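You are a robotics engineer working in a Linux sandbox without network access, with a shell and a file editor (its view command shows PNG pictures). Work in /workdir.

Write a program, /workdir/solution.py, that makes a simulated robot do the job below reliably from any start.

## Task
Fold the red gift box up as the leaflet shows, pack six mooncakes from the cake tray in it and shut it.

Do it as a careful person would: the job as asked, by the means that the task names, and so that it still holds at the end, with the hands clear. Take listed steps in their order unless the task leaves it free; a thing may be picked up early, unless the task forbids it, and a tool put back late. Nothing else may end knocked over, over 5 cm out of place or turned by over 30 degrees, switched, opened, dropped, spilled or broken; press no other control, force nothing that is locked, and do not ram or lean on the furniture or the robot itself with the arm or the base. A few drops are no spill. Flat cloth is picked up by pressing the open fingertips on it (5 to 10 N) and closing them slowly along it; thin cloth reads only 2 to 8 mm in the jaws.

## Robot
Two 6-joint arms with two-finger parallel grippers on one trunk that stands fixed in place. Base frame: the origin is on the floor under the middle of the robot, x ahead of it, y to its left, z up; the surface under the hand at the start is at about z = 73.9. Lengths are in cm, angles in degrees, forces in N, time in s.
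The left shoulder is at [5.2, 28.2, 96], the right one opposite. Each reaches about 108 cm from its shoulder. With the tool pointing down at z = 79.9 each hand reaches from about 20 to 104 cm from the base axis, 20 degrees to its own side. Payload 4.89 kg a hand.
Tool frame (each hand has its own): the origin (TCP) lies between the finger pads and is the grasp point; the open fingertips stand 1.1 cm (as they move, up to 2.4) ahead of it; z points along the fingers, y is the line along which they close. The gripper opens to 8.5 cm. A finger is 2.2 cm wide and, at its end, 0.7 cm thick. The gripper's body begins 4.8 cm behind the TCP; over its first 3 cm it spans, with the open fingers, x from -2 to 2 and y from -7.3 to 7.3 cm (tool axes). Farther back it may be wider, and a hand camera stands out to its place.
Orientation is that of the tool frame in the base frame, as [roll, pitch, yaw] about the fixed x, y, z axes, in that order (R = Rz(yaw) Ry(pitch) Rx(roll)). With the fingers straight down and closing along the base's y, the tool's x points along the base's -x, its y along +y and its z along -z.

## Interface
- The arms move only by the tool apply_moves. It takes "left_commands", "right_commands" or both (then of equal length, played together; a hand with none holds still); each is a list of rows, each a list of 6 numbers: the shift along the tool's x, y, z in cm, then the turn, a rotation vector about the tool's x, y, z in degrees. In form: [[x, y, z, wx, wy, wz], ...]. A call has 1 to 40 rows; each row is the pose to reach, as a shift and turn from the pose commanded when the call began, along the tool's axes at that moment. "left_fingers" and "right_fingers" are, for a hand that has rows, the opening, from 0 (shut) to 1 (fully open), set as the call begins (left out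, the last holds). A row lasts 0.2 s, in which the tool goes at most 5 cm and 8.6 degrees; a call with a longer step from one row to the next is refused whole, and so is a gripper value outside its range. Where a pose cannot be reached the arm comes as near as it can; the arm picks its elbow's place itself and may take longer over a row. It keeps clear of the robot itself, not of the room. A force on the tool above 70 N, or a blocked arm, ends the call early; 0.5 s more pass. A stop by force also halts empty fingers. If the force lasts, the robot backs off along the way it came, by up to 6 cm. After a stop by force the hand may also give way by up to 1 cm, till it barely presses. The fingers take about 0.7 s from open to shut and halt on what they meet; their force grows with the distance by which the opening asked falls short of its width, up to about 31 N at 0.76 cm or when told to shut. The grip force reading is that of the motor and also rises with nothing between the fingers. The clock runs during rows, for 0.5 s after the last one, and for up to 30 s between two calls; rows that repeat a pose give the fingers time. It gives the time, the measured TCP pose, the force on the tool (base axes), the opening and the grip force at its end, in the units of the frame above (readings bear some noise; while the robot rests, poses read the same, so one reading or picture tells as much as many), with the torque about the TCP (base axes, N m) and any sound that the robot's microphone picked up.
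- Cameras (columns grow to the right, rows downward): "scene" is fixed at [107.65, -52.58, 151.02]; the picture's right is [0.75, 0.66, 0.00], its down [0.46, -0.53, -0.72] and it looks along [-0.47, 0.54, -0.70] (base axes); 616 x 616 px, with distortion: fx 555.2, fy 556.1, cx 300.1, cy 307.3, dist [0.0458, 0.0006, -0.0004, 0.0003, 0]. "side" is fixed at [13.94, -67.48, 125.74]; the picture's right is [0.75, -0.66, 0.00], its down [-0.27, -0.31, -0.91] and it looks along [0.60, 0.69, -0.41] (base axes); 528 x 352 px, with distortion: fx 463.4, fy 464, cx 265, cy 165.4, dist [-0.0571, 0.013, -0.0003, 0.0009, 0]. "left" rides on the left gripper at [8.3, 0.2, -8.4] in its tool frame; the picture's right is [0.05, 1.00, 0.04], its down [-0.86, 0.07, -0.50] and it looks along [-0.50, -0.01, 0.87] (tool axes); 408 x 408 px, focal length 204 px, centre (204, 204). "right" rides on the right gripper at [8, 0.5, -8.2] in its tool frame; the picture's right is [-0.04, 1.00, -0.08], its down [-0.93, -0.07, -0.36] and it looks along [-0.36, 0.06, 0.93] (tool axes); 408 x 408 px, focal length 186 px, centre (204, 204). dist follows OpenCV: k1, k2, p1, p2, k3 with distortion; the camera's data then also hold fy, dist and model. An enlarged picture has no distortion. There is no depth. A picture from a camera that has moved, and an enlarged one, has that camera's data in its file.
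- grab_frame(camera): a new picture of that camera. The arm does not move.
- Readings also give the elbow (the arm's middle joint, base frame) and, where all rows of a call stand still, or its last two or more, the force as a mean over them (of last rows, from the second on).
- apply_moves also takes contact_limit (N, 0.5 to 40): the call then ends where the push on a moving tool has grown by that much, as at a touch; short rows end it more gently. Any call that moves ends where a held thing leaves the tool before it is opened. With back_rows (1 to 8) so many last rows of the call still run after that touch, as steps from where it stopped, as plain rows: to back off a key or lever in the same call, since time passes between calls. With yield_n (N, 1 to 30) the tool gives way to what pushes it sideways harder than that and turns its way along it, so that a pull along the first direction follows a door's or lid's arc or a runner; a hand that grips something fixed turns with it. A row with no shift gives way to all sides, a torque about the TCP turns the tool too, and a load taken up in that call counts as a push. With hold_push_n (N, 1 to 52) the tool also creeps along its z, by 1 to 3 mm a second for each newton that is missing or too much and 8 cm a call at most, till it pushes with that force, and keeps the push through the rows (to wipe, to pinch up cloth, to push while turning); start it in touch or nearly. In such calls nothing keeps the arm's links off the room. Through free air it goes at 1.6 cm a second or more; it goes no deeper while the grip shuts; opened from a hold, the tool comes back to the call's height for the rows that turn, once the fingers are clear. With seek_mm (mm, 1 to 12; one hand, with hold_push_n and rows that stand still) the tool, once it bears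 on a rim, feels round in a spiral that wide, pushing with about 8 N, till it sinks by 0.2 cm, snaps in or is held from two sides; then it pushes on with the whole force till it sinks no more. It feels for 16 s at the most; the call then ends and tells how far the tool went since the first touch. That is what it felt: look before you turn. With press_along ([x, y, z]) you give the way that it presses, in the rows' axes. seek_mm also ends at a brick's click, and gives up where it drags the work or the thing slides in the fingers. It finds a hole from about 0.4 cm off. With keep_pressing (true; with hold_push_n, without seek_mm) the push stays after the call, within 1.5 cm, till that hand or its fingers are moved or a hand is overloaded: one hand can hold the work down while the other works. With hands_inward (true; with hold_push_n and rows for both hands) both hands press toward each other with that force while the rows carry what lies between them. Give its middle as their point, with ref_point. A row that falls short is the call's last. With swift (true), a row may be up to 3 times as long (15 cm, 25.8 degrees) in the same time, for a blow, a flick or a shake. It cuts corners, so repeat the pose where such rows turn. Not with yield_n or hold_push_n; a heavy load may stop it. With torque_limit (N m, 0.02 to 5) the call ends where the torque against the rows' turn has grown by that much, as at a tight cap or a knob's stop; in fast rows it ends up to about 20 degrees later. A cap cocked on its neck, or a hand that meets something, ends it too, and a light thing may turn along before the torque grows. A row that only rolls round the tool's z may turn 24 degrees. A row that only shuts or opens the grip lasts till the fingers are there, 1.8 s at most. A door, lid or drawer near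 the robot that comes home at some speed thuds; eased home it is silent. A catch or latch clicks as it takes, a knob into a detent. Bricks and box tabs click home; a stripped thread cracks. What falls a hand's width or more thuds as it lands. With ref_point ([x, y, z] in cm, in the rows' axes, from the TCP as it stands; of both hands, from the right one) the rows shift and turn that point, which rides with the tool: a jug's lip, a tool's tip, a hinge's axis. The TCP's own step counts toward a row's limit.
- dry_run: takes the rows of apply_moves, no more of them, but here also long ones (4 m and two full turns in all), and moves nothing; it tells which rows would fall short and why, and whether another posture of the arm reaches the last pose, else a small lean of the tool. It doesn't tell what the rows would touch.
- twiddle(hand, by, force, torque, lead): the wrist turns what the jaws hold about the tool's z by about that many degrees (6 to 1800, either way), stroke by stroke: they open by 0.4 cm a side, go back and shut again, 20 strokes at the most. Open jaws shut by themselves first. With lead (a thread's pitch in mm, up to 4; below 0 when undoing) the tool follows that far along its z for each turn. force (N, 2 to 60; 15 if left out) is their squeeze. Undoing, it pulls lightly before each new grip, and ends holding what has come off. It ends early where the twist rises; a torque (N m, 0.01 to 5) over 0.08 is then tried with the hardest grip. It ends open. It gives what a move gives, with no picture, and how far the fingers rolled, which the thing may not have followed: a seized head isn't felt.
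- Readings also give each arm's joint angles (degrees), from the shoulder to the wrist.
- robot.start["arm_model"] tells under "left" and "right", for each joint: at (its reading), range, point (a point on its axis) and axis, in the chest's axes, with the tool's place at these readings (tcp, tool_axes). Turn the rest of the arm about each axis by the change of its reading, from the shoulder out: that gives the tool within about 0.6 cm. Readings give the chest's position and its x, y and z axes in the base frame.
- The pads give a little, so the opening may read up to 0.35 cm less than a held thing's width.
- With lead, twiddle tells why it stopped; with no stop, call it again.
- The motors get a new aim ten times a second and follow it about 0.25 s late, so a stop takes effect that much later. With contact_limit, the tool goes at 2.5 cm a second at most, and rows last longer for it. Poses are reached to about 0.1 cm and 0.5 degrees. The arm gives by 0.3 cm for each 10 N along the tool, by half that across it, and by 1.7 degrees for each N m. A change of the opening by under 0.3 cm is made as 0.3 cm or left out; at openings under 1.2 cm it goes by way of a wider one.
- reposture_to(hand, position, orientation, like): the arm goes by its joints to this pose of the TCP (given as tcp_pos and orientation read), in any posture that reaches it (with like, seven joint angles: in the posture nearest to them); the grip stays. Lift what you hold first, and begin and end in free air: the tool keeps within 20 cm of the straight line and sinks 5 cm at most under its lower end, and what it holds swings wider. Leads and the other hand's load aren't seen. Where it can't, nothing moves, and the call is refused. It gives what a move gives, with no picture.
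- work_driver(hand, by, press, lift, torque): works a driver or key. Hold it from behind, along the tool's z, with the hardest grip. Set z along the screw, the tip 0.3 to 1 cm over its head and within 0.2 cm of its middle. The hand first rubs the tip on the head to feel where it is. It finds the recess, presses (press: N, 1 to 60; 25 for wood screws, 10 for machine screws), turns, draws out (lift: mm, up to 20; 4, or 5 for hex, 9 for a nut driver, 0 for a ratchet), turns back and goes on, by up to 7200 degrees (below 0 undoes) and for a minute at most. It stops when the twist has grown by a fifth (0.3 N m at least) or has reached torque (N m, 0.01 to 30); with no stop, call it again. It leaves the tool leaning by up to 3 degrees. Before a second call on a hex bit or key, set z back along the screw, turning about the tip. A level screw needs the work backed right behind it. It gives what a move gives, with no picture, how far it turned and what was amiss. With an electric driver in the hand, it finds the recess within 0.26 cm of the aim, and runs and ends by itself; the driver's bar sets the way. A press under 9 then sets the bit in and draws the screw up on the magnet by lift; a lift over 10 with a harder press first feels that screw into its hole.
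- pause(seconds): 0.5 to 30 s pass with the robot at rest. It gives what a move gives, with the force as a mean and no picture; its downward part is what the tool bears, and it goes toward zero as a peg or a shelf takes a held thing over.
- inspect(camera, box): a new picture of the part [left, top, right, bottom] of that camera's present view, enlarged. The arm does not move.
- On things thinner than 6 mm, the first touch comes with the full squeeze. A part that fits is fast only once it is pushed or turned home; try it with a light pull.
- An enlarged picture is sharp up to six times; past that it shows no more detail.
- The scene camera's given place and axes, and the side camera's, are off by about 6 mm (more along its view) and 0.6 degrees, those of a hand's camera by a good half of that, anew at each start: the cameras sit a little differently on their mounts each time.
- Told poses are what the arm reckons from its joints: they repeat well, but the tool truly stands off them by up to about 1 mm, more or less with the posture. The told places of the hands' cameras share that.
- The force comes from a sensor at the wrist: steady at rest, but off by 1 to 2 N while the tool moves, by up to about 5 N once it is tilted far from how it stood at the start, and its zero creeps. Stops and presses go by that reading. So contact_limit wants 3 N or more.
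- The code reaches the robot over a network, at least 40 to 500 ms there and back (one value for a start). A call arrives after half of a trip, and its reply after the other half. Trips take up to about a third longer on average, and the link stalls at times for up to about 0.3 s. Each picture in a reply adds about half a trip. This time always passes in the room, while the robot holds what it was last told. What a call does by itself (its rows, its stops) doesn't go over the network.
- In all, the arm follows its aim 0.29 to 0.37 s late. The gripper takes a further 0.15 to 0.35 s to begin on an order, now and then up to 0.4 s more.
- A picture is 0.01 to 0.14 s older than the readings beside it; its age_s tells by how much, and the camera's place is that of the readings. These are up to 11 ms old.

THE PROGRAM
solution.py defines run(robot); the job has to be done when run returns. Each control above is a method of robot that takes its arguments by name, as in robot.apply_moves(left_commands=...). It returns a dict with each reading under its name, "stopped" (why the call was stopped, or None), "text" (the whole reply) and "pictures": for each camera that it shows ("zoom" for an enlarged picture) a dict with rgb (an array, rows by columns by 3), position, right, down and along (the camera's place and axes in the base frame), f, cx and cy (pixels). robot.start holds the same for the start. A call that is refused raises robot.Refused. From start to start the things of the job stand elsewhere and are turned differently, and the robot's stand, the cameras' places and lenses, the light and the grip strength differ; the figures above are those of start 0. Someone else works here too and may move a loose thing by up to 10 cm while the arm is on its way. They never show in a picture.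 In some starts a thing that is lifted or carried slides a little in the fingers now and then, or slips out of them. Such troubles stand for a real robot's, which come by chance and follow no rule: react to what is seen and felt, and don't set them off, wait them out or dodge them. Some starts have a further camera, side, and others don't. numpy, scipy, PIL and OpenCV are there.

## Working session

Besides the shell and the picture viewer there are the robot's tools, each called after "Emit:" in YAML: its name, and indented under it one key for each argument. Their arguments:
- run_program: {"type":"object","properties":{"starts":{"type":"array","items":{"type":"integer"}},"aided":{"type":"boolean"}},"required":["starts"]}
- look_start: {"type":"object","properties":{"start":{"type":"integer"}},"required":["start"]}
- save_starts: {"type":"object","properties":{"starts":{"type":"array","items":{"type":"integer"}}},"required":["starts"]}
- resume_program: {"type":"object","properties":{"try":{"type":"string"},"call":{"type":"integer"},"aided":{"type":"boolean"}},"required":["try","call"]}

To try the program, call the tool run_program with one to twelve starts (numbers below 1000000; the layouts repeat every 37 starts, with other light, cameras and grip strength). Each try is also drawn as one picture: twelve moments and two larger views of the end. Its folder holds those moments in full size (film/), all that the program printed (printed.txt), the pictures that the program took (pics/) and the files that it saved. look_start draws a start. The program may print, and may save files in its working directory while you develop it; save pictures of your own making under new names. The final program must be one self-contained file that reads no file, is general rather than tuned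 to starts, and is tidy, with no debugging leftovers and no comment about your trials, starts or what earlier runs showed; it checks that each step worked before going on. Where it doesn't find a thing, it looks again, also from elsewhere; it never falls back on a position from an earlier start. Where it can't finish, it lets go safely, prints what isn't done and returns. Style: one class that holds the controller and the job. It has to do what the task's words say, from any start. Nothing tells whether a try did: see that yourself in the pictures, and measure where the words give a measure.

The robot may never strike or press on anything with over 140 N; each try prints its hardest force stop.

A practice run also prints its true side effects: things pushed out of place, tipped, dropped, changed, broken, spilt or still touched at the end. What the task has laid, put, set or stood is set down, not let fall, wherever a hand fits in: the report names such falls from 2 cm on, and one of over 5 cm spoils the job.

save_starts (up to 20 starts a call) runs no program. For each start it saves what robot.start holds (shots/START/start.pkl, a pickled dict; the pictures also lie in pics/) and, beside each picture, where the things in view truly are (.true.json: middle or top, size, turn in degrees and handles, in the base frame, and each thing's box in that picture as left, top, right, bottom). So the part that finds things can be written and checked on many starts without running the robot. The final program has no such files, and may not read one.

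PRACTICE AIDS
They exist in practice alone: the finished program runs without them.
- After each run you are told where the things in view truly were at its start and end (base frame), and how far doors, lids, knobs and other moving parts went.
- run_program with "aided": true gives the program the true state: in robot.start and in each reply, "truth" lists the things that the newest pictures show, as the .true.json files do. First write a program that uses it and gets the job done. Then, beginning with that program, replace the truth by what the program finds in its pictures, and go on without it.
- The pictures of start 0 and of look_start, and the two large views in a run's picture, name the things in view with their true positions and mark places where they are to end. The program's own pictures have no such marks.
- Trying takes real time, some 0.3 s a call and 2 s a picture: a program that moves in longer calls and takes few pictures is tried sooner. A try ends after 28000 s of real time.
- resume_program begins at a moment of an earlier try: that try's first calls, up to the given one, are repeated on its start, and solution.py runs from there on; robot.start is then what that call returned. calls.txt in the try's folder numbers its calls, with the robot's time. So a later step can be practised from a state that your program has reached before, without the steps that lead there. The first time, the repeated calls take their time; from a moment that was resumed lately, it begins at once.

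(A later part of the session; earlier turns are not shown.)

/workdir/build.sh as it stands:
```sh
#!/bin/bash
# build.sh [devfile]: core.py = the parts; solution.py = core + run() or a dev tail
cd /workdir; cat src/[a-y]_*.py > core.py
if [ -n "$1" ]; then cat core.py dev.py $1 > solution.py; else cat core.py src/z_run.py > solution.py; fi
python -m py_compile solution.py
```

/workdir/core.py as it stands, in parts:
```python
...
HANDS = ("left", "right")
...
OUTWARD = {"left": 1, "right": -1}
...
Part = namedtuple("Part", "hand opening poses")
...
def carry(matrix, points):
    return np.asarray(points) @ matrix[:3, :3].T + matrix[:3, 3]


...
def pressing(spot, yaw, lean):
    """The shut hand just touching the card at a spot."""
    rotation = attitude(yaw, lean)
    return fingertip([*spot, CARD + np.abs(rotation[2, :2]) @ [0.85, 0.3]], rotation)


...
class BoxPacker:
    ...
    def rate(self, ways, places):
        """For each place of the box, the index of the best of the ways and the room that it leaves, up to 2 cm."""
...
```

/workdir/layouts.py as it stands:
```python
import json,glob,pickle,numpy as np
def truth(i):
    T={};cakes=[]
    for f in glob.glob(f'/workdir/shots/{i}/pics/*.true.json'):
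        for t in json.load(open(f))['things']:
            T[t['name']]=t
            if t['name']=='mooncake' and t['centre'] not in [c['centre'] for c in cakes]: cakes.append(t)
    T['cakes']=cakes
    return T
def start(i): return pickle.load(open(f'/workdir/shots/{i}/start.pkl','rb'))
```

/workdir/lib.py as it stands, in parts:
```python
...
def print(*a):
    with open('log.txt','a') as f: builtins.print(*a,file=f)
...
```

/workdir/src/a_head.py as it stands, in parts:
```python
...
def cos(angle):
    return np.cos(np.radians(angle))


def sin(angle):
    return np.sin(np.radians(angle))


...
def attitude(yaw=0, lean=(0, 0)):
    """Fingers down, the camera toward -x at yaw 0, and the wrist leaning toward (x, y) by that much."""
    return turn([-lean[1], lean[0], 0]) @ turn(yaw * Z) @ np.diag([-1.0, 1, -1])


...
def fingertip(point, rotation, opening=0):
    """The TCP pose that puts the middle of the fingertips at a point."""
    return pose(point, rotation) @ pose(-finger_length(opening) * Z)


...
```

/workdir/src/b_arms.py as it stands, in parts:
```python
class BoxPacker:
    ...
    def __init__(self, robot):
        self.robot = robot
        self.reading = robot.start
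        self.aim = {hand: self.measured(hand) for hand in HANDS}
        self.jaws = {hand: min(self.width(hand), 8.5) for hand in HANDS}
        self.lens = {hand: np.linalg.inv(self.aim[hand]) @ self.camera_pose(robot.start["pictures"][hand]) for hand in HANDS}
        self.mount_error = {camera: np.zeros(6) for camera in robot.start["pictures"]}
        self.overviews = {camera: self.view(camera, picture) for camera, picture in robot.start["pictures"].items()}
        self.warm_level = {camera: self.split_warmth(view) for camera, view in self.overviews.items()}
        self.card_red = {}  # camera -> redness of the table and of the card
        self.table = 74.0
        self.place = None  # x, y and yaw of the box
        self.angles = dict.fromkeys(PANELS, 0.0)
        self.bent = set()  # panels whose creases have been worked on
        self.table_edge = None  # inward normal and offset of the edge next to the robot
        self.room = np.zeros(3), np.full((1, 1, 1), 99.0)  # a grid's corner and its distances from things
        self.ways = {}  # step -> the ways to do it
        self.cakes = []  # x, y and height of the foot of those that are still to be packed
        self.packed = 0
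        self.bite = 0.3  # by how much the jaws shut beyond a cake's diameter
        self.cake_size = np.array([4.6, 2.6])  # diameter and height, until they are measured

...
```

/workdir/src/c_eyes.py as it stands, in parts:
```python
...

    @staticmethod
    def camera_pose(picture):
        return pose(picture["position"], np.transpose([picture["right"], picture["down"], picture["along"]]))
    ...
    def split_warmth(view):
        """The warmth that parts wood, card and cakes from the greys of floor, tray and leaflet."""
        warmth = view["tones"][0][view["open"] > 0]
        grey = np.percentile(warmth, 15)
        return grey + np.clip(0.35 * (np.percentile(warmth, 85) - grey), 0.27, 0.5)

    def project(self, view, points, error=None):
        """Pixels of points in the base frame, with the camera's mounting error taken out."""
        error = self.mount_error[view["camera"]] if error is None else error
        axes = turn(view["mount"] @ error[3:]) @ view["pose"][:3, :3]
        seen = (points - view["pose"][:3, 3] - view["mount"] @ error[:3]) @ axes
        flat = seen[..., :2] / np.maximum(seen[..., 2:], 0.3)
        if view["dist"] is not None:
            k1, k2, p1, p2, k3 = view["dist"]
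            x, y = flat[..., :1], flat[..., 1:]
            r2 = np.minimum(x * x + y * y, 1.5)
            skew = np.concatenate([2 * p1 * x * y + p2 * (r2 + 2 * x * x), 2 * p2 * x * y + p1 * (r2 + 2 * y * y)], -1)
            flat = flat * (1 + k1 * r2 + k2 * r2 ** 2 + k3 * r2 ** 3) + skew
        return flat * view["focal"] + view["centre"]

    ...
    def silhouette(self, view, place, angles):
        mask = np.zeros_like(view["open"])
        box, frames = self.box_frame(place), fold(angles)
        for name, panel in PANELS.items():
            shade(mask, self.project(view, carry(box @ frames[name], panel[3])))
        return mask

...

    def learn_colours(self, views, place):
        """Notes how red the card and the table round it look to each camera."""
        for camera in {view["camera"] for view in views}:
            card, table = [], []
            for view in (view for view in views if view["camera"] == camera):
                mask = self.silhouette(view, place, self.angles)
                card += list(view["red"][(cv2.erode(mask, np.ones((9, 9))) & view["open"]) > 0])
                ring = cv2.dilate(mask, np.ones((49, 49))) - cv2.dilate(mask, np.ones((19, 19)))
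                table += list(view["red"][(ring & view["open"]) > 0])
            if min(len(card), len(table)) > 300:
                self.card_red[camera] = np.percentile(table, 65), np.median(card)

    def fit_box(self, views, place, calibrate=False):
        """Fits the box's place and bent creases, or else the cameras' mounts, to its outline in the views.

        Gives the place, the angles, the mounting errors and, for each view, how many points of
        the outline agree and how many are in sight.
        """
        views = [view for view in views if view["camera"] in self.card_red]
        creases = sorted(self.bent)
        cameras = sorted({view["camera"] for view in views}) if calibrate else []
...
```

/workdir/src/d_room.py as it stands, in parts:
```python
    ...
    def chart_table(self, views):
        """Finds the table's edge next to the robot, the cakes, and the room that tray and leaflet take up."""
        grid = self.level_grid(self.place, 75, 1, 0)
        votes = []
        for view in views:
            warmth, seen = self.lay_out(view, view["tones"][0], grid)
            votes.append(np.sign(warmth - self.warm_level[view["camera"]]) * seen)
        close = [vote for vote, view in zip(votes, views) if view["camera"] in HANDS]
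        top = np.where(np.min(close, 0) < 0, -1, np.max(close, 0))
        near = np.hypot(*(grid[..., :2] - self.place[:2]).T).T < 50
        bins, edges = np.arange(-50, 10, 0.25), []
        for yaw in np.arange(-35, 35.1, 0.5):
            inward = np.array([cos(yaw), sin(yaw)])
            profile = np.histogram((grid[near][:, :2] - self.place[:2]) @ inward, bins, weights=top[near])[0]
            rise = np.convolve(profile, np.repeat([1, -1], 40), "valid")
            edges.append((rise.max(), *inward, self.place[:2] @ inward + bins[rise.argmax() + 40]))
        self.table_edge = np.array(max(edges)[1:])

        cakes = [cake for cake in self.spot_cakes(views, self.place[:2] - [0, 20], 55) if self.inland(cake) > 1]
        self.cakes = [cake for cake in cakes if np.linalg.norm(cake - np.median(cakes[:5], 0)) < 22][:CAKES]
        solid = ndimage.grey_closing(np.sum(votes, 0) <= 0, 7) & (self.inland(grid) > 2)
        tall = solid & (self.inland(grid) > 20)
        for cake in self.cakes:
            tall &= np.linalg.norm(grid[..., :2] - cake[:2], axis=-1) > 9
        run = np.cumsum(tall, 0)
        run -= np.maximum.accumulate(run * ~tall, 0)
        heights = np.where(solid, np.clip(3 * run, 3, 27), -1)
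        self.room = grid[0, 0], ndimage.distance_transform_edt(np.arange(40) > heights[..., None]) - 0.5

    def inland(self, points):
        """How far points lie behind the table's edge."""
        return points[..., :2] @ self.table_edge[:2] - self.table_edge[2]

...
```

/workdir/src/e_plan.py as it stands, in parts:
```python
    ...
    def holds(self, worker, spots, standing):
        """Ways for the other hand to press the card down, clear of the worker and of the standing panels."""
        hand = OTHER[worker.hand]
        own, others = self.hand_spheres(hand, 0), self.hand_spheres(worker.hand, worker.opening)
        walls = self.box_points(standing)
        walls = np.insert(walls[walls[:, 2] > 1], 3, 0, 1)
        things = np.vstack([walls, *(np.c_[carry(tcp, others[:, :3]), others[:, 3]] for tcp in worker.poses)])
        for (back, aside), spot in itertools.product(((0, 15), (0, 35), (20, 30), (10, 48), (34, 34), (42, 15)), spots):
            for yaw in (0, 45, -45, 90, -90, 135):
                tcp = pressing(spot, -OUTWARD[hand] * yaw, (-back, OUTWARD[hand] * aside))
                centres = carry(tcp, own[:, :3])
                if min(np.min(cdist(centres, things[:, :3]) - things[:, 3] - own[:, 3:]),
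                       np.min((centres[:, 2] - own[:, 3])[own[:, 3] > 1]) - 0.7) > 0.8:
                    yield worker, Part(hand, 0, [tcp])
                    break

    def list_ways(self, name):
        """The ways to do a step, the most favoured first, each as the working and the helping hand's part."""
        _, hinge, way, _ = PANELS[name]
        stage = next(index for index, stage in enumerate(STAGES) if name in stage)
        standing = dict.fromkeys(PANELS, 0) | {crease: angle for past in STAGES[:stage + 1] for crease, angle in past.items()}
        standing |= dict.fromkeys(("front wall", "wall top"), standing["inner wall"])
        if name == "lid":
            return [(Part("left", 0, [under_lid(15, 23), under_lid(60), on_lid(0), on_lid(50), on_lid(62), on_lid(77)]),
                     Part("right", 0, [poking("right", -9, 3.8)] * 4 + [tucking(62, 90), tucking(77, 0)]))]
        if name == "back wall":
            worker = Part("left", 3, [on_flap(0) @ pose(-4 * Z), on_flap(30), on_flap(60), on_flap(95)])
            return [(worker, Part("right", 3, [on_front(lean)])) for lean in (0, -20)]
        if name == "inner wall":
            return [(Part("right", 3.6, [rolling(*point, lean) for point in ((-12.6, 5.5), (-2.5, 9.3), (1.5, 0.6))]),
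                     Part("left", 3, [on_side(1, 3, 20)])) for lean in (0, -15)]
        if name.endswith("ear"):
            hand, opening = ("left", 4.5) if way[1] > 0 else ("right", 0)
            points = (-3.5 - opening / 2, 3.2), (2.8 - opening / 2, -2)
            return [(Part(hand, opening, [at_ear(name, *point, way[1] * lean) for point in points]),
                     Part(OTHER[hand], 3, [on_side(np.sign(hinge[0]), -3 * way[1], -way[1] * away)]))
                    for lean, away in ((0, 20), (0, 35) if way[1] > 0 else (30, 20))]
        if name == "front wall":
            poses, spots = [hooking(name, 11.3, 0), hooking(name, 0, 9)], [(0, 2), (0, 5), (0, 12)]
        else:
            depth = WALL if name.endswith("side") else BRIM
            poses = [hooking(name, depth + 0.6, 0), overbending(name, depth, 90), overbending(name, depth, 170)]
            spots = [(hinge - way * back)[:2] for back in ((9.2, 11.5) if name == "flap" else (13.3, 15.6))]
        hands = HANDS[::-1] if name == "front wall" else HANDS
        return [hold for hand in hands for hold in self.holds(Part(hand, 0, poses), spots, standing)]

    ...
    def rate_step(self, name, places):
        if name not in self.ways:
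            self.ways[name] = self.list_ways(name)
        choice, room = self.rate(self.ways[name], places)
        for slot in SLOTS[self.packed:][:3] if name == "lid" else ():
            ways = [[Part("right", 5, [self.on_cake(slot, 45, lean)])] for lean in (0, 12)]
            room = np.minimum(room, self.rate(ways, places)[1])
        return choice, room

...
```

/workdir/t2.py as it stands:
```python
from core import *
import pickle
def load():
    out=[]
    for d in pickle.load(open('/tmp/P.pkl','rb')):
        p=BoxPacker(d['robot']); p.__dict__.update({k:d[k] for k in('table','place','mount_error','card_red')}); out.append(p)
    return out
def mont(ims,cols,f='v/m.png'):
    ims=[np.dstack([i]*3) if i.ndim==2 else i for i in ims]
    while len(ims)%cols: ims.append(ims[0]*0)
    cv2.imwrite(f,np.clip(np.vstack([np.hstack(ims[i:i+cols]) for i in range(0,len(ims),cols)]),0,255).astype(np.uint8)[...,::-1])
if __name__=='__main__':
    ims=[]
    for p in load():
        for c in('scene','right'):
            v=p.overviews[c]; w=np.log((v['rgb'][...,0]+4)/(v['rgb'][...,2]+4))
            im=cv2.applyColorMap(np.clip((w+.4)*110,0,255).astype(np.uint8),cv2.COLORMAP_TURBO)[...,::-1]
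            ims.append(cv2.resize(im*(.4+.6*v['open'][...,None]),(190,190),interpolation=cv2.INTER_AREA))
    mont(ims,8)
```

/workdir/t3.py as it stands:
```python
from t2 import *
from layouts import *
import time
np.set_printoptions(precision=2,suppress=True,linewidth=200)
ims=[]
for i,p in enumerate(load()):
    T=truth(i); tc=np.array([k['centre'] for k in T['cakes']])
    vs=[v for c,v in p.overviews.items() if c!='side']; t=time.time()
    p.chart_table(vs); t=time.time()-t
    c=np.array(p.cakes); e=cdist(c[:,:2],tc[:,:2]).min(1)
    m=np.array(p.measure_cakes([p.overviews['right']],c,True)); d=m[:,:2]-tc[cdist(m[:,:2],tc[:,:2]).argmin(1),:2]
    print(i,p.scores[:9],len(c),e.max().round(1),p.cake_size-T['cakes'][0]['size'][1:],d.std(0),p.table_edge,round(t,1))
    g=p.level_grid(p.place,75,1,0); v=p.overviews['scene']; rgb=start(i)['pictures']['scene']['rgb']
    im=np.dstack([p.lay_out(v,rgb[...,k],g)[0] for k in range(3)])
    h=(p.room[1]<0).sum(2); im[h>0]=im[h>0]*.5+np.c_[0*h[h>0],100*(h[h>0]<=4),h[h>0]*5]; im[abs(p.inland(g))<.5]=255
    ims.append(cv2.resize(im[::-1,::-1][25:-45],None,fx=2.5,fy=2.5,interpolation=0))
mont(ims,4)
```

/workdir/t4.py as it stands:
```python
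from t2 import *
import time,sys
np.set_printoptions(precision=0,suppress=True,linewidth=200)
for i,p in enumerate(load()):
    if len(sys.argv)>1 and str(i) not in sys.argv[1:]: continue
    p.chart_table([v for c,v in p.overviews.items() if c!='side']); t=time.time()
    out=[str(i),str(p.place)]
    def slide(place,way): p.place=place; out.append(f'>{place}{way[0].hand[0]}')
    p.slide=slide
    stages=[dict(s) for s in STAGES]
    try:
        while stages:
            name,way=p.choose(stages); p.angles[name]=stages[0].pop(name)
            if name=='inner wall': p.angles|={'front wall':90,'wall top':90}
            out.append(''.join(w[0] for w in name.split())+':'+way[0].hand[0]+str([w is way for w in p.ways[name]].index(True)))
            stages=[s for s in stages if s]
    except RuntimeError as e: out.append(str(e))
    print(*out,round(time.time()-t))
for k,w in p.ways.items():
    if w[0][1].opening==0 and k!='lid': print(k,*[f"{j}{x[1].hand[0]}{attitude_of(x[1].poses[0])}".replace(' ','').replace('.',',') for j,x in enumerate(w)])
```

View /workdir/v/m.png

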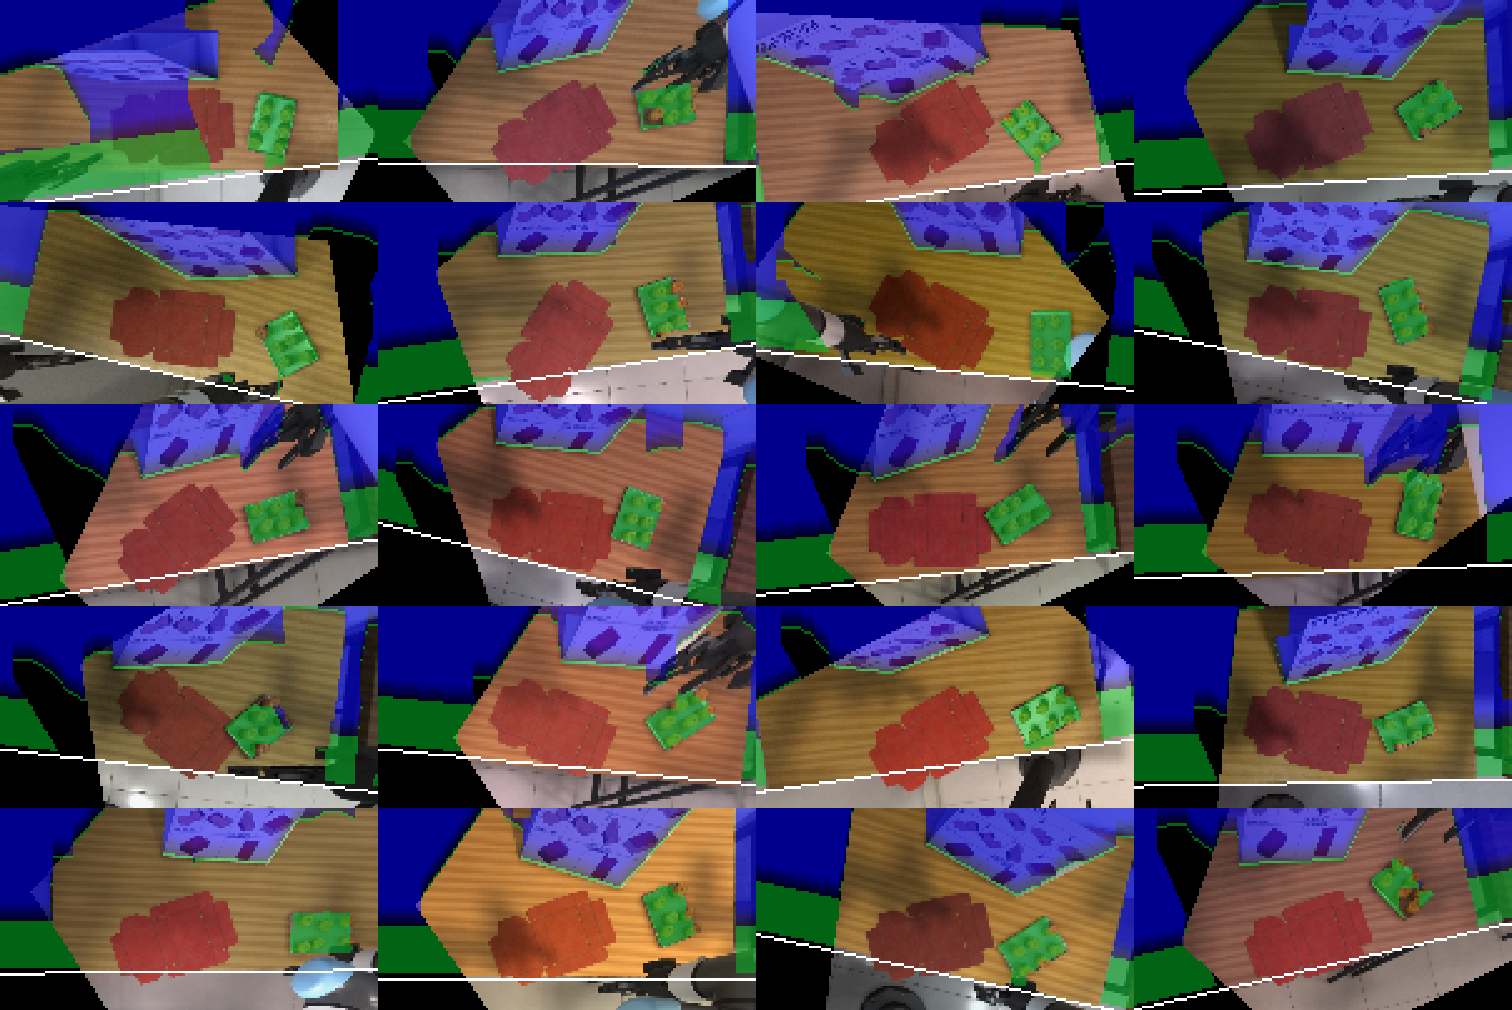

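```bash
cd /workdir && python - <<'E'
s=open('src/c_eyes.py').read()
a=s.index('    @staticmethod\n    def split_warmth'); b=s.index('    def project')
s=s[:a]+s[b:]
a=s.index('    def learn_colours'); b=s.index('    def fit_box')
s=s[:a]+'''    def learn_colours(self, views, place):
        """Notes how the card, the table round it and the grey things look to each camera."""
        for camera in {view["camera"] for view in views}:
            card, table, rest = [], [], []
            for view in (view for view in views if view["camera"] == camera):
                mask, colours = self.silhouette(view, place, self.angles), np.dstack([view["red"], view["tones"][0]])
                ring = cv2.dilate(mask, np.ones((49, 49))) - cv2.dilate(mask, np.ones((19, 19)))
                for pixels, region in ((card, cv2.erode(mask, np.ones((9, 9)))), (table, ring), (rest, 1 - mask)):
                    pixels.append(colours[(region & view["open"]) > 0])
            card, table, rest = np.vstack(card), np.vstack(table), np.vstack(rest)[:, 1]
            if min(len(card), len(table)) > 300:
                self.card_red[camera], warmths = zip(np.percentile(table, 65, 0), np.median(card, 0))
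                grey = np.median(np.append(rest[rest < min(warmths) - 0.4], min(warmths) - 0.6))
                self.warm_level[camera] = (min(warmths) + grey) / 2

'''+s[b:]
open('src/c_eyes.py','w').write(s)
s=open('src/b_arms.py').read()
s=s.replace('{camera: self.split_warmth(view) for camera, view in self.overviews.items()}','{}  # camera -> warmth that parts wood, card and cakes from floor, tray and leaflet')
open('src/b_arms.py','w').write(s)
s=open('src/d_room.py').read()
a=s.index('        solid = ndimage'); b=s.index('        run = np.cumsum')
s=s[:a]+'''        to_cakes = np.min([np.linalg.norm(grid[..., :2] - cake[:2], axis=-1) for cake in self.cakes] or [np.inf], 0)
        solid = ndimage.grey_closing((np.sum(votes, 0) <= 0) | (to_cakes < 3), 7) & (self.inland(grid) > 2)
        tall = solid & (self.inland(grid) > 20) & (to_cakes > 9)
'''+s[b:]
open('src/d_room.py','w').write(s)
s=open('src/e_plan.py').read()
s=s.replace('self.on_cake(','on_cake(')
open('src/e_plan.py','w').write(s)
s=open('src/a_head.py').read()
s+='''def on_cake(foot, yaw, lean):
    """The hand round the cake that stands on a point, with level jaws and leaning toward its camera."""
    return fingertip(foot + 0.95 * Z, attitude(yaw, (-lean * cos(yaw), -lean * sin(yaw))), 4.4)


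'''
open('src/a_head.py','w').write(s)
E
./build.sh; sed -i "s/'card_red')})/'card_red','warm_level')})/" t2.py; python t1.py >/dev/null;  python t4.py
```

```text
0 [68. 15.  3.] >[63. 15.  3.]l ns:l0 fs:l0 nfe:r1 ffe:r1 nbe:l1 fbe:l1 fw:r0 iw:r0 nw:l0 fw:l0 f:l0 bw:l1 l:l0 0
1 [64. 12. 31.] ns:l1 fs:l0 nfe:r1 ffe:r1 nbe:l1 fbe:l1 fw:r0 iw:r0 nw:l0 >[64. 12. 21.]l fw:l1 f:l0 bw:l1 l:l0 1Traceback (most recent call last):
  File "/workdir/t4.py", line 6, in <module>
    p.chart_table([v for c,v in p.overviews.items() if c!='side']); t=time.time()
    ~~~~~~~~~~~~~^^^^^^^^^^^^^^^^^^^^^^^^^^^^^^^^^^^^^^^^^^^^^^^^^
  File "/workdir/core.py", line 726, in chart_table
    votes.append(np.sign(warmth - self.warm_level[view["camera"]]) * seen)
                                  ~~~~~~~~~~~~~~~^^^^^^^^^^^^^^^^
KeyError: 'right'
```

```bash
cd /workdir && sed -i "s/if c!='side'\]/if c!='side' and c in p.warm_level]/" t4.py t3.py; cat >> t4.py <<'E'
p.room=np.zeros(3),np.full((1,1,1),99.); p.table_edge[2]=30
print({k:[round(float(p.rate([x],[[65,10,0]])[1][0]),1) for x in w[:4]] for k,w in p.ways.items()})
E
python t4.py
```

```text
0 [68. 15.  3.] >[63. 15.  3.]l ns:l0 fs:l0 nfe:r1 ffe:r1 nbe:l1 fbe:l1 fw:r0 iw:r0 nw:l0 fw:l0 f:l0 bw:l1 l:l0 0
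1 [64. 12. 31.] ns:l1 fs:l0 nfe:r1 ffe:r1 nbe:l1 fbe:l1 fw:r0 iw:r0 nw:l0 >[64. 12. 21.]l fw:l1 f:l0 bw:l1 l:l0 1
2 [84. 27. 30.] >[75. 24. 30.]l ns:r3 fs:l0 nfe:r1 nbe:l1 >[72. 21.  0.]l ffe:r1 fbe:l1 fw:r0 iw:r0 fw:l1 f:l3 >[71. 15. 10.]l nw:l1 bw:l1 l:l0 1
3 [85. 23. 21.] >[79. 20. 21.]l ns:l2 fs:l0 nfe:r1 nbe:l1 >[74.  8. 11.]l ffe:r1 fbe:l1 fw:r0 iw:r0 nw:l0 fw:l0 f:l0 bw:l1 l:l0 0
4 [77. 10. -7.] >[78.  7. -7.]l ns:l0 >[ 75.  16. -17.]l fs:l0 nfe:r1 ffe:r1 nbe:l1 fbe:l1 fw:r0 iw:r0 f:l4 >[78. 13. -7.]l fw:l1 >[ 72.   7. -27.]l nw:l0 bw:l1 l:l0 1
5 [81. 33. 56.] >[78. 21. 56.]l ns:r3 >[ 78.  21. -14.]l fs:l0 nfe:r1 ffe:r1 nbe:l1 fbe:l1 fw:r0 iw:r0 >[79. 12. 26.]l nw:l1 fw:l1 f:l2 bw:l1 >[78. 12.  6.]l l:l0 1
6 [ 79.   1. -28.] ns:l0 >[73. -8.  2.]l fs:r2 nfe:r1 ffe:r1 nbe:l1 fbe:l1 fw:r0 iw:r0 nw:l0 fw:l0 f:l0 bw:l1 l:l0 0
7 [71.  2. -9.] fs:r2 >[73.  2. -9.]l ns:l0 nfe:r1 ffe:r1 nbe:l1 fbe:l1 fw:r0 iw:r0 nw:l0 fw:l0 f:l0 bw:l1 l:l0 0
8 [67. 36. 38.] fs:l0 >[62. 33.  8.]l ns:l1 nfe:r1 ffe:r1 nbe:l1 fbe:l1 fw:r0 iw:r0 f:l4 >[62. 30.  8.]l fw:l1 there is no room to work on the near wing 1
9 [ 71. -17.  -9.] fs:r2 >[68. -8. -9.]r ns:l0 nfe:r1 ffe:r1 nbe:l1 fbe:l1 fw:r0 iw:r0 nw:l0 fw:l0 f:l0 bw:l1 l:l0 0
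10 [70. 21.  1.] ns:l0 fs:l0 nfe:r1 ffe:r1 nbe:l1 fbe:l1 >[67. 24.  1.]l fw:r0 iw:r0 fw:l0 f:l2 >[64. 18. 11.]l nw:l0 bw:l1 l:l0 0
11 [ 75.  16. -12.] ns:l0 fs:l0 nfe:r1 ffe:r1 nbe:l1 fbe:l1 fw:r0 iw:r0 fw:l1 f:l2 >[ 71.  10. -12.]l nw:l0 bw:l1 l:l0 0
12 [ 76.   6. -37.] ns:l0 >[ 73.  12. -17.]l fs:l0 nfe:r1 ffe:r1 nbe:l1 fbe:l1 fw:r0 iw:r0 fw:l0 f:l1 >[72.  9. -7.]l nw:l0 bw:l1 l:l0 0
13 [ 71.  13. -22.] fs:l0 >[ 69.  16. -12.]l ns:l0 nfe:r1 ffe:r1 nbe:l1 fbe:l1 fw:r0 iw:r0 fw:l0 f:l1 there is no room to work on the near wing 1
14 [66. 16. 29.] fs:l0 >[65. 16. 19.]l ns:l1 nfe:r1 ffe:r1 nbe:l1 fbe:l1 fw:r0 iw:r0 nw:l0 fw:l0 f:l0 bw:l1 l:l0 1
15 [ 75.   8. -13.] ns:l0 >[73.  8. -3.]l fs:l0 nfe:r1 ffe:r1 nbe:l1 fbe:l1 fw:r0 iw:r0 nw:l0 fw:l0 f:l0 bw:l1 l:l0 0
16 [73. 26. 17.] fs:l0 >[70. 11.  7.]l ns:l0 nfe:r1 ffe:r1 nbe:l1 fbe:l1 fw:r0 iw:r0 nw:l0 fw:l0 f:l0 bw:l1 l:l0 1
17 [77. 19. 19.] ns:l2 fs:l0 nfe:r1 nbe:l1 >[71. 10.  9.]l ffe:r1 fbe:l1 fw:r0 iw:r0 nw:l0 fw:l0 f:l0 bw:l1 l:l0 1
18 [69.  1. 13.] ns:l1 fs:l0 nfe:r1 ffe:r1 nbe:l1 fbe:l1 fw:r0 iw:r0 nw:l0 fw:l1 f:l0 bw:l1 l:l0 0
19 [61. 37. 19.] ns:l2 fs:l0 nfe:r1 nbe:l1 >[61. 31.  9.]l ffe:r1 fbe:l1 fw:r0 iw:r0 fw:l1 f:l3 >[64. 22. 19.]l nw:l2 bw:l1 l:l0 1
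near side 0r[90,-0,-15,] 1r[45,-0,-35,] 2r[45,-20,-30,] 3l[-90,-0,15,] 4l[-45,-0,35,] 5l[-45,-20,30,]
far side 0r[0,-0,-35,] 1r[-0,-20,-30,] 2r[-45,-10,-48,] 3l[0,-20,30,] 4l[45,-10,48,]
front wall 0l[0,-0,15,] 1l[0,-0,15,] 2l[0,-0,15,] 3l[0,-0,35,] 4l[0,-0,35,] 5l[0,-0,35,] 6l[-45,-20,30,] 7l[0,-20,30,] 8l[0,-20,30,] 9l[45,-10,48,] 10l[45,-10,48,] 11l[45,-10,48,] 12l[0,-34,34,] 13l[-45,-42,15,] 14r[0,-0,-15,]
near wing 0r[45,-0,-35,] 1r[0,-0,-35,] 2r[45,-20,-30,]
far wing 0r[0,-0,-35,] 1r[-0,-20,-30,]
flap 0r[0,-0,-15,] 1r[0,-0,-35,] 2r[0,-0,-35,] 3r[-0,-20,-30,] 4r[-0,-20,-30,] 5r[-45,-42,-15,] 6r[-45,-42,-15,]
{'near side': [1.8, 2.0, 1.4, -0.6], 'far side': [0.9, 1.8, 1.6, -0.1], 'near front ear': [-0.1, 2.0], 'far front ear': [-0.1, 2.0], 'near back ear': [-0.9, 2.0], 'far back ear': [-0.9, 2.0], 'front wall': [2.0, 2.0, 2.0, 2.0], 'inner wall': [2.0, 2.0], 'near wing': [2.0, 1.1, 1.6], 'far wing': [1.5, 2.0], 'flap': [1.2, 1.4, 2.0, 2.0], 'back wall': [-1.0, 2.0], 'lid': [2.0]}
```

```bash
cd /workdir && python t4.py 13 | tail -5; python t4.py 8 | tail -5; python - <<'E'
from t2 import *
np.set_printoptions(precision=1,suppress=True,linewidth=200)
L=np.array([p.lens[h][:3,3] for p in load() for h in HANDS]); print(L.min(0),L.max(0))
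E
```

```text
13 [ 71.  13. -22.] fs:l0 >[ 69.  16. -12.]l ns:l0 nfe:r1 ffe:r1 nbe:l1 fbe:l1 fw:r0 iw:r0 fw:l0 f:l1 there is no room to work on the near wing 1
8 [67. 36. 38.] fs:l0 >[62. 33.  8.]l ns:l1 nfe:r1 ffe:r1 nbe:l1 fbe:l1 fw:r0 iw:r0 f:l4 >[62. 30.  8.]l fw:l1 there is no room to work on the near wing 1
[ 7.4 -0.7 -8.8] [ 8.6  0.6 -7.9]Traceback (most recent call last):
  File "/workdir/t4.py", line 21, in <module>
    p.room=np.zeros(3),np.full((1,1,1),99.); p.table_edge[2]=30
                                             ~~~~~~~~~~~~^^^
TypeError: 'NoneType' object does not support item assignment
Traceback (most recent call last):
  File "/workdir/t4.py", line 21, in <module>
    p.room=np.zeros(3),np.full((1,1,1),99.); p.table_edge[2]=30
                                             ~~~~~~~~~~~~^^^
TypeError: 'NoneType' object does not support item assignment
```

```bash
cd /workdir && sed -i 's/^for i,p in enumerate(load()):/for i,q in enumerate(load()):/; s/^    p.chart_table/    p=q; p.chart_table/' t4.py; python t4.py 13 | tail -4|cut -c1-420; python t4.py 8 | tail -4 | cut -c1-420
```

```text
13 [ 71.  13. -22.] fs:l0 >[ 69.  16. -12.]l ns:l0 nfe:r1 ffe:r1 nbe:l1 fbe:l1 fw:r0 iw:r0 fw:l0 f:l1 there is no room to work on the near wing 1
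near side 0r[90,-0,-15,] 1r[45,-0,-35,] 2r[45,-20,-30,] 3l[-90,-0,15,] 4l[-45,-0,35,] 5l[-45,-20,30,]
far side 0r[-0,-20,-30,] 1r[-45,-10,-48,] 2l[0,-20,30,] 3l[45,-10,48,]
front wall 0l[0,-0,15,] 1l[0,-0,15,] 2l[0,-0,15,] 3l[0,-0,35,] 4l[0,-0,35,] 5l[0,-0,35,] 6l[-45,-20,30,] 7l[0,-20,30,] 8l[0,-20,30,] 9l[45,-10,48,] 10l[45,-10,48,] 11l[45,-10,48,] 12l[0,-34,34,] 13l[45,-42,15,] 14r[0,-0,-15,]
8 [67. 36. 38.] fs:l0 >[62. 33.  8.]l ns:l1 nfe:r1 ffe:r1 nbe:l1 fbe:l1 fw:r0 iw:r0 f:l4 >[62. 30.  8.]l fw:l1 there is no room to work on the near wing 1
near side 0r[90,-0,-15,] 1r[45,-0,-35,] 2r[45,-20,-30,] 3l[-90,-0,15,] 4l[-45,-0,35,] 5l[-45,-20,30,]
far side 0r[-0,-20,-30,] 1r[-45,-10,-48,] 2l[0,-20,30,] 3l[45,-10,48,]
front wall 0l[0,-0,15,] 1l[0,-0,15,] 2l[0,-0,15,] 3l[0,-0,35,] 4l[0,-0,35,] 5l[0,-0,35,] 6l[-45,-20,30,] 7l[0,-20,30,] 8l[0,-20,30,] 9l[45,-10,48,] 10l[45,-10,48,] 11l[45,-10,48,] 12l[0,-34,34,] 13l[45,-42,15,] 14r[0,-0,-15,]Traceback (most recent call last):
  File "/workdir/t4.py", line 20, in <module>
    if w[0][1].opening==0 and k!='lid': print(k,*[f"{j}{x[1].hand[0]}{attitude_of(x[1].poses[0])}".replace(' ','').replace('.',',') for j,x in enumerate(w)])
       ~^^^
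IndexError: list index out of range
Traceback (most recent call last):
  File "/workdir/t4.py", line 20, in <module>
    if w[0][1].opening==0 and k!='lid': print(k,*[f"{j}{x[1].hand[0]}{attitude_of(x[1].poses[0])}".replace(' ','').replace('.',',') for j,x in enumerate(w)])
       ~^^^
IndexError: list index out of range
```

```bash
cd /workdir && python - <<'E'
s=open('src/e_plan.py').read()
a=s.index('        for (back, aside), spot'); b=s.index('    def list_ways')
s=s[:a]+'''        for back, aside in ((0, 15), (0, 35), (15, 30), (0, 45), (25, 30), (15, 45), (34, 34), (25, 45), (42, 15)):
            options = [pressing(spot, -OUTWARD[hand] * yaw, (-back, OUTWARD[hand] * aside))
                       for yaw in sorted(range(-105, 136, 15), key=abs) for spot in spots]
            rooms = [min(np.min(cdist(centres, things[:, :3]) - things[:, 3] - own[:, 3:]),
                         np.min((centres[:, 2] - own[:, 3])[own[:, 3] > 1]) - 0.7, 1.2)
                     for centres in (carry(tcp, own[:, :3]) for tcp in options)]
            if max(rooms) > 0.4:
                yield worker, Part(hand, 0, [options[np.argmax(rooms)]])

'''+s[b:]
s=s.replace('((9.2, 11.5) if name == "flap" else (13.3, 15.6))','((9.2, 11.5, 7) if name == "flap" else (13.3, 15.6, 11.5, 10))')
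s=s.replace('for lean in (0, -20)]\n        if name == "inner','for lean in (-13, -22)]\n        if name == "inner')
s=s.replace('((0, 20), (0, 35) if way[1] > 0 else (30, 20))','((0, 28), (0, 38) if way[1] > 0 else (30, 15))')
open('src/e_plan.py','w').write(s)
E
./build.sh; python t4.py | sed -E 's/ (nfe|ffe|nbe|fbe):..//g'
```

```text
0 [68. 15.  3.] >[63. 15.  3.]l ns:l0 fs:l0 fw:r0 iw:r0 nw:l1 fw:l0 f:l0 bw:l0 l:l0 1
1 [64. 12. 31.] ns:l1 fs:l0 fw:r0 iw:r0 nw:l1 fw:l4 >[64. 12. 21.]l f:l0 bw:l0 l:l0 1
2 [84. 27. 30.] >[75. 24. 30.]l ns:l4 fs:l0 >[72. 21.  0.]l fw:r0 iw:r0 fw:l5 f:l5 >[71. 18. 10.]l nw:l5 bw:l0 l:l0 1
3 [85. 23. 21.] >[79. 23. 21.]l ns:l4 fs:l0 >[76. 11. -9.]l fw:r0 iw:r0 nw:l6 fw:l0 f:l1 bw:l0 l:l0 1
4 [77. 10. -7.] >[78.  7. -7.]l ns:l0 >[ 75.  16. -17.]l fs:l0 fw:r0 iw:r0 >[ 74.  10. -27.]l nw:l5 f:l1 >[ 74.  10. -17.]l fw:l0 bw:l0 l:l0 2
5 [81. 33. 56.] >[78. 21. 56.]l ns:r7 fs:l1 >[ 78.  21. -14.]l fw:r0 iw:r0 >[78. 12. 16.]l nw:l4 fw:l2 f:l1 bw:l0 l:l0 2
6 [ 79.   1. -28.] ns:l0 >[73. -8.  2.]l fs:r8 fw:r0 iw:r0 nw:l0 fw:l0 f:l0 bw:l0 l:l0 1
7 [71.  2. -9.] fs:r8 >[73.  2. -9.]l ns:l0 fw:r0 iw:r0 nw:l1 fw:l0 f:l0 bw:l0 l:l0 1
8 [67. 36. 38.] fs:l0 >[62. 33.  8.]l ns:l1 fw:r0 iw:r0 fw:l6 >[64. 24. 18.]l nw:l4 f:l1 bw:l0 l:l0 2
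9 [ 71. -17.  -9.] fs:r8 >[68. -8. -9.]r ns:l0 fw:r0 iw:r0 nw:l0 fw:l0 f:l0 bw:l0 l:l0 1
10 [70. 21.  1.] ns:l0 fs:l0 >[64. 24. 11.]l fw:r0 iw:r0 nw:l5 fw:l0 f:l1 bw:l0 l:l0 1
11 [ 75.  16. -12.] ns:l0 fs:l0 fw:r0 iw:r0 fw:l5 f:l4 >[ 74.  13. -12.]l nw:l5 bw:l0 l:l0 1
12 [ 76.   6. -37.] ns:l0 >[73. 15.  3.]l fs:l0 fw:r0 iw:r0 nw:l5 fw:l0 f:l1 bw:l0 l:l0 1
13 [ 71.  13. -22.] fs:l0 >[69. 13. -2.]l ns:l0 fw:r0 iw:r0 nw:l2 fw:l0 f:l0 bw:l0 l:l0 1
14 [66. 16. 29.] fs:l0 >[65. 16. 19.]l ns:l1 fw:r0 iw:r0 nw:l1 fw:l1 f:l0 bw:l0 l:l0 1
15 [ 75.   8. -13.] ns:l0 >[73.  8. -3.]l fs:l0 fw:r0 iw:r0 nw:l1 fw:l0 f:l0 bw:l0 l:l0 1
16 [73. 26. 17.] fs:l0 >[70. 17.  7.]l ns:l0 fw:r0 iw:r0 nw:l4 fw:l0 f:l1 bw:l0 l:l0 1
17 [77. 19. 19.] ns:l2 fs:l0 >[71. 16.  9.]l fw:r0 iw:r0 nw:l3 fw:l0 f:l1 bw:l0 l:l0 1
18 [69.  1. 13.] ns:l1 fs:l0 fw:r0 iw:r0 nw:l0 fw:l1 f:l0 bw:l0 l:l0 1
19 [61. 37. 19.] ns:l2 fs:l0 >[62. 31.  9.]l fw:r0 iw:r0 fw:l5 f:l7 >[62. 25. 19.]l nw:l4 bw:l0 l:l0 1
near side 0r[30,-0,-15,] 1r[15,-0,-35,] 2r[30,-15,-30,] 3r[30,-0,-45,] 4r[30,-25,-30,] 5r[15,-15,-45,] 6r[120,-25,-45,] 7l[-30,-0,15,] 8l[-15,-0,35,] 9l[-30,-15,30,] 10l[-30,-0,45,] 11l[-30,-25,30,] 12l[-15,-15,45,] 13l[-105,-25,45,]
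far side 0r[15,-0,-35,] 1r[15,-15,-30,] 2r[-45,-0,-45,] 3r[15,-25,-30,] 4r[-60,-15,-45,] 5r[-0,-34,-34,] 6r[-75,-25,-45,] 7r[-15,-42,-15,] 8l[-15,-0,35,] 9l[-15,-15,30,] 10l[-45,-0,45,] 11l[-15,-25,30,] 12l[60,-15,45,] 13l[0,-34,34,] 14l[75,-25,45,] 15l[15,-42,15,]
front wall 0l[0,-0,15,] 1l[0,-0,35,] 2l[0,-15,30,] 3l[30,-0,45,] 4l[-0,-25,30,] 5l[60,-15,45,] 6l[90,-34,34,] 7l[90,-25,45,] 8l[30,-42,15,] 9r[0,-0,-15,] 10r[-75,-34,-34,] 11r[-15,-42,-15,]
near wing 0r[30,-0,-15,] 1r[30,-0,-35,] 2r[30,-15,-30,] 3r[-105,-0,-45,] 4r[30,-25,-30,] 5r[15,-15,-45,] 6l[-30,-0,15,] 7l[-90,-0,35,] 8l[-75,-15,30,]
far wing 0r[30,-0,-35,] 1r[-0,-15,-30,] 2r[-45,-0,-45,] 3r[0,-25,-30,] 4r[-60,-15,-45,] 5r[-15,-34,-34,] 6r[0,-25,-45,] 7r[-15,-42,-15,] 8l[-105,-0,35,] 9l[-60,-15,30,]
flap 0r[0,-0,-15,] 1r[0,-0,-35,] 2r[-0,-15,-30,] 3r[-30,-0,-45,] 4r[15,-25,-30,] 5r[-60,-15,-45,] 6r[-15,-34,-34,] 7r[120,-25,-45,] 8r[-45,-42,-15,] 9l[15,-42,15,]
{'near side': [1.6, 1.5, 1.5, 2.0], 'far side': [1.8, 1.4, 1.6, 2.0], 'near front ear': [1.6, 2.0], 'far front ear': [1.6, 2.0], 'near back ear': [1.0, 2.0], 'far back ear': [1.0, 2.0], 'front wall': [2.0, 2.0, 2.0, 2.0], 'inner wall': [2.0, 2.0], 'near wing': [-1.1, 2.0, 1.8, 1.4], 'far wing': [1.2, 1.6, 1.2, 1.6], 'flap': [1.2, 1.4, 1.7, 2.0], 'back wall': [1.8, 2.0], 'lid': [2.0]}
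```

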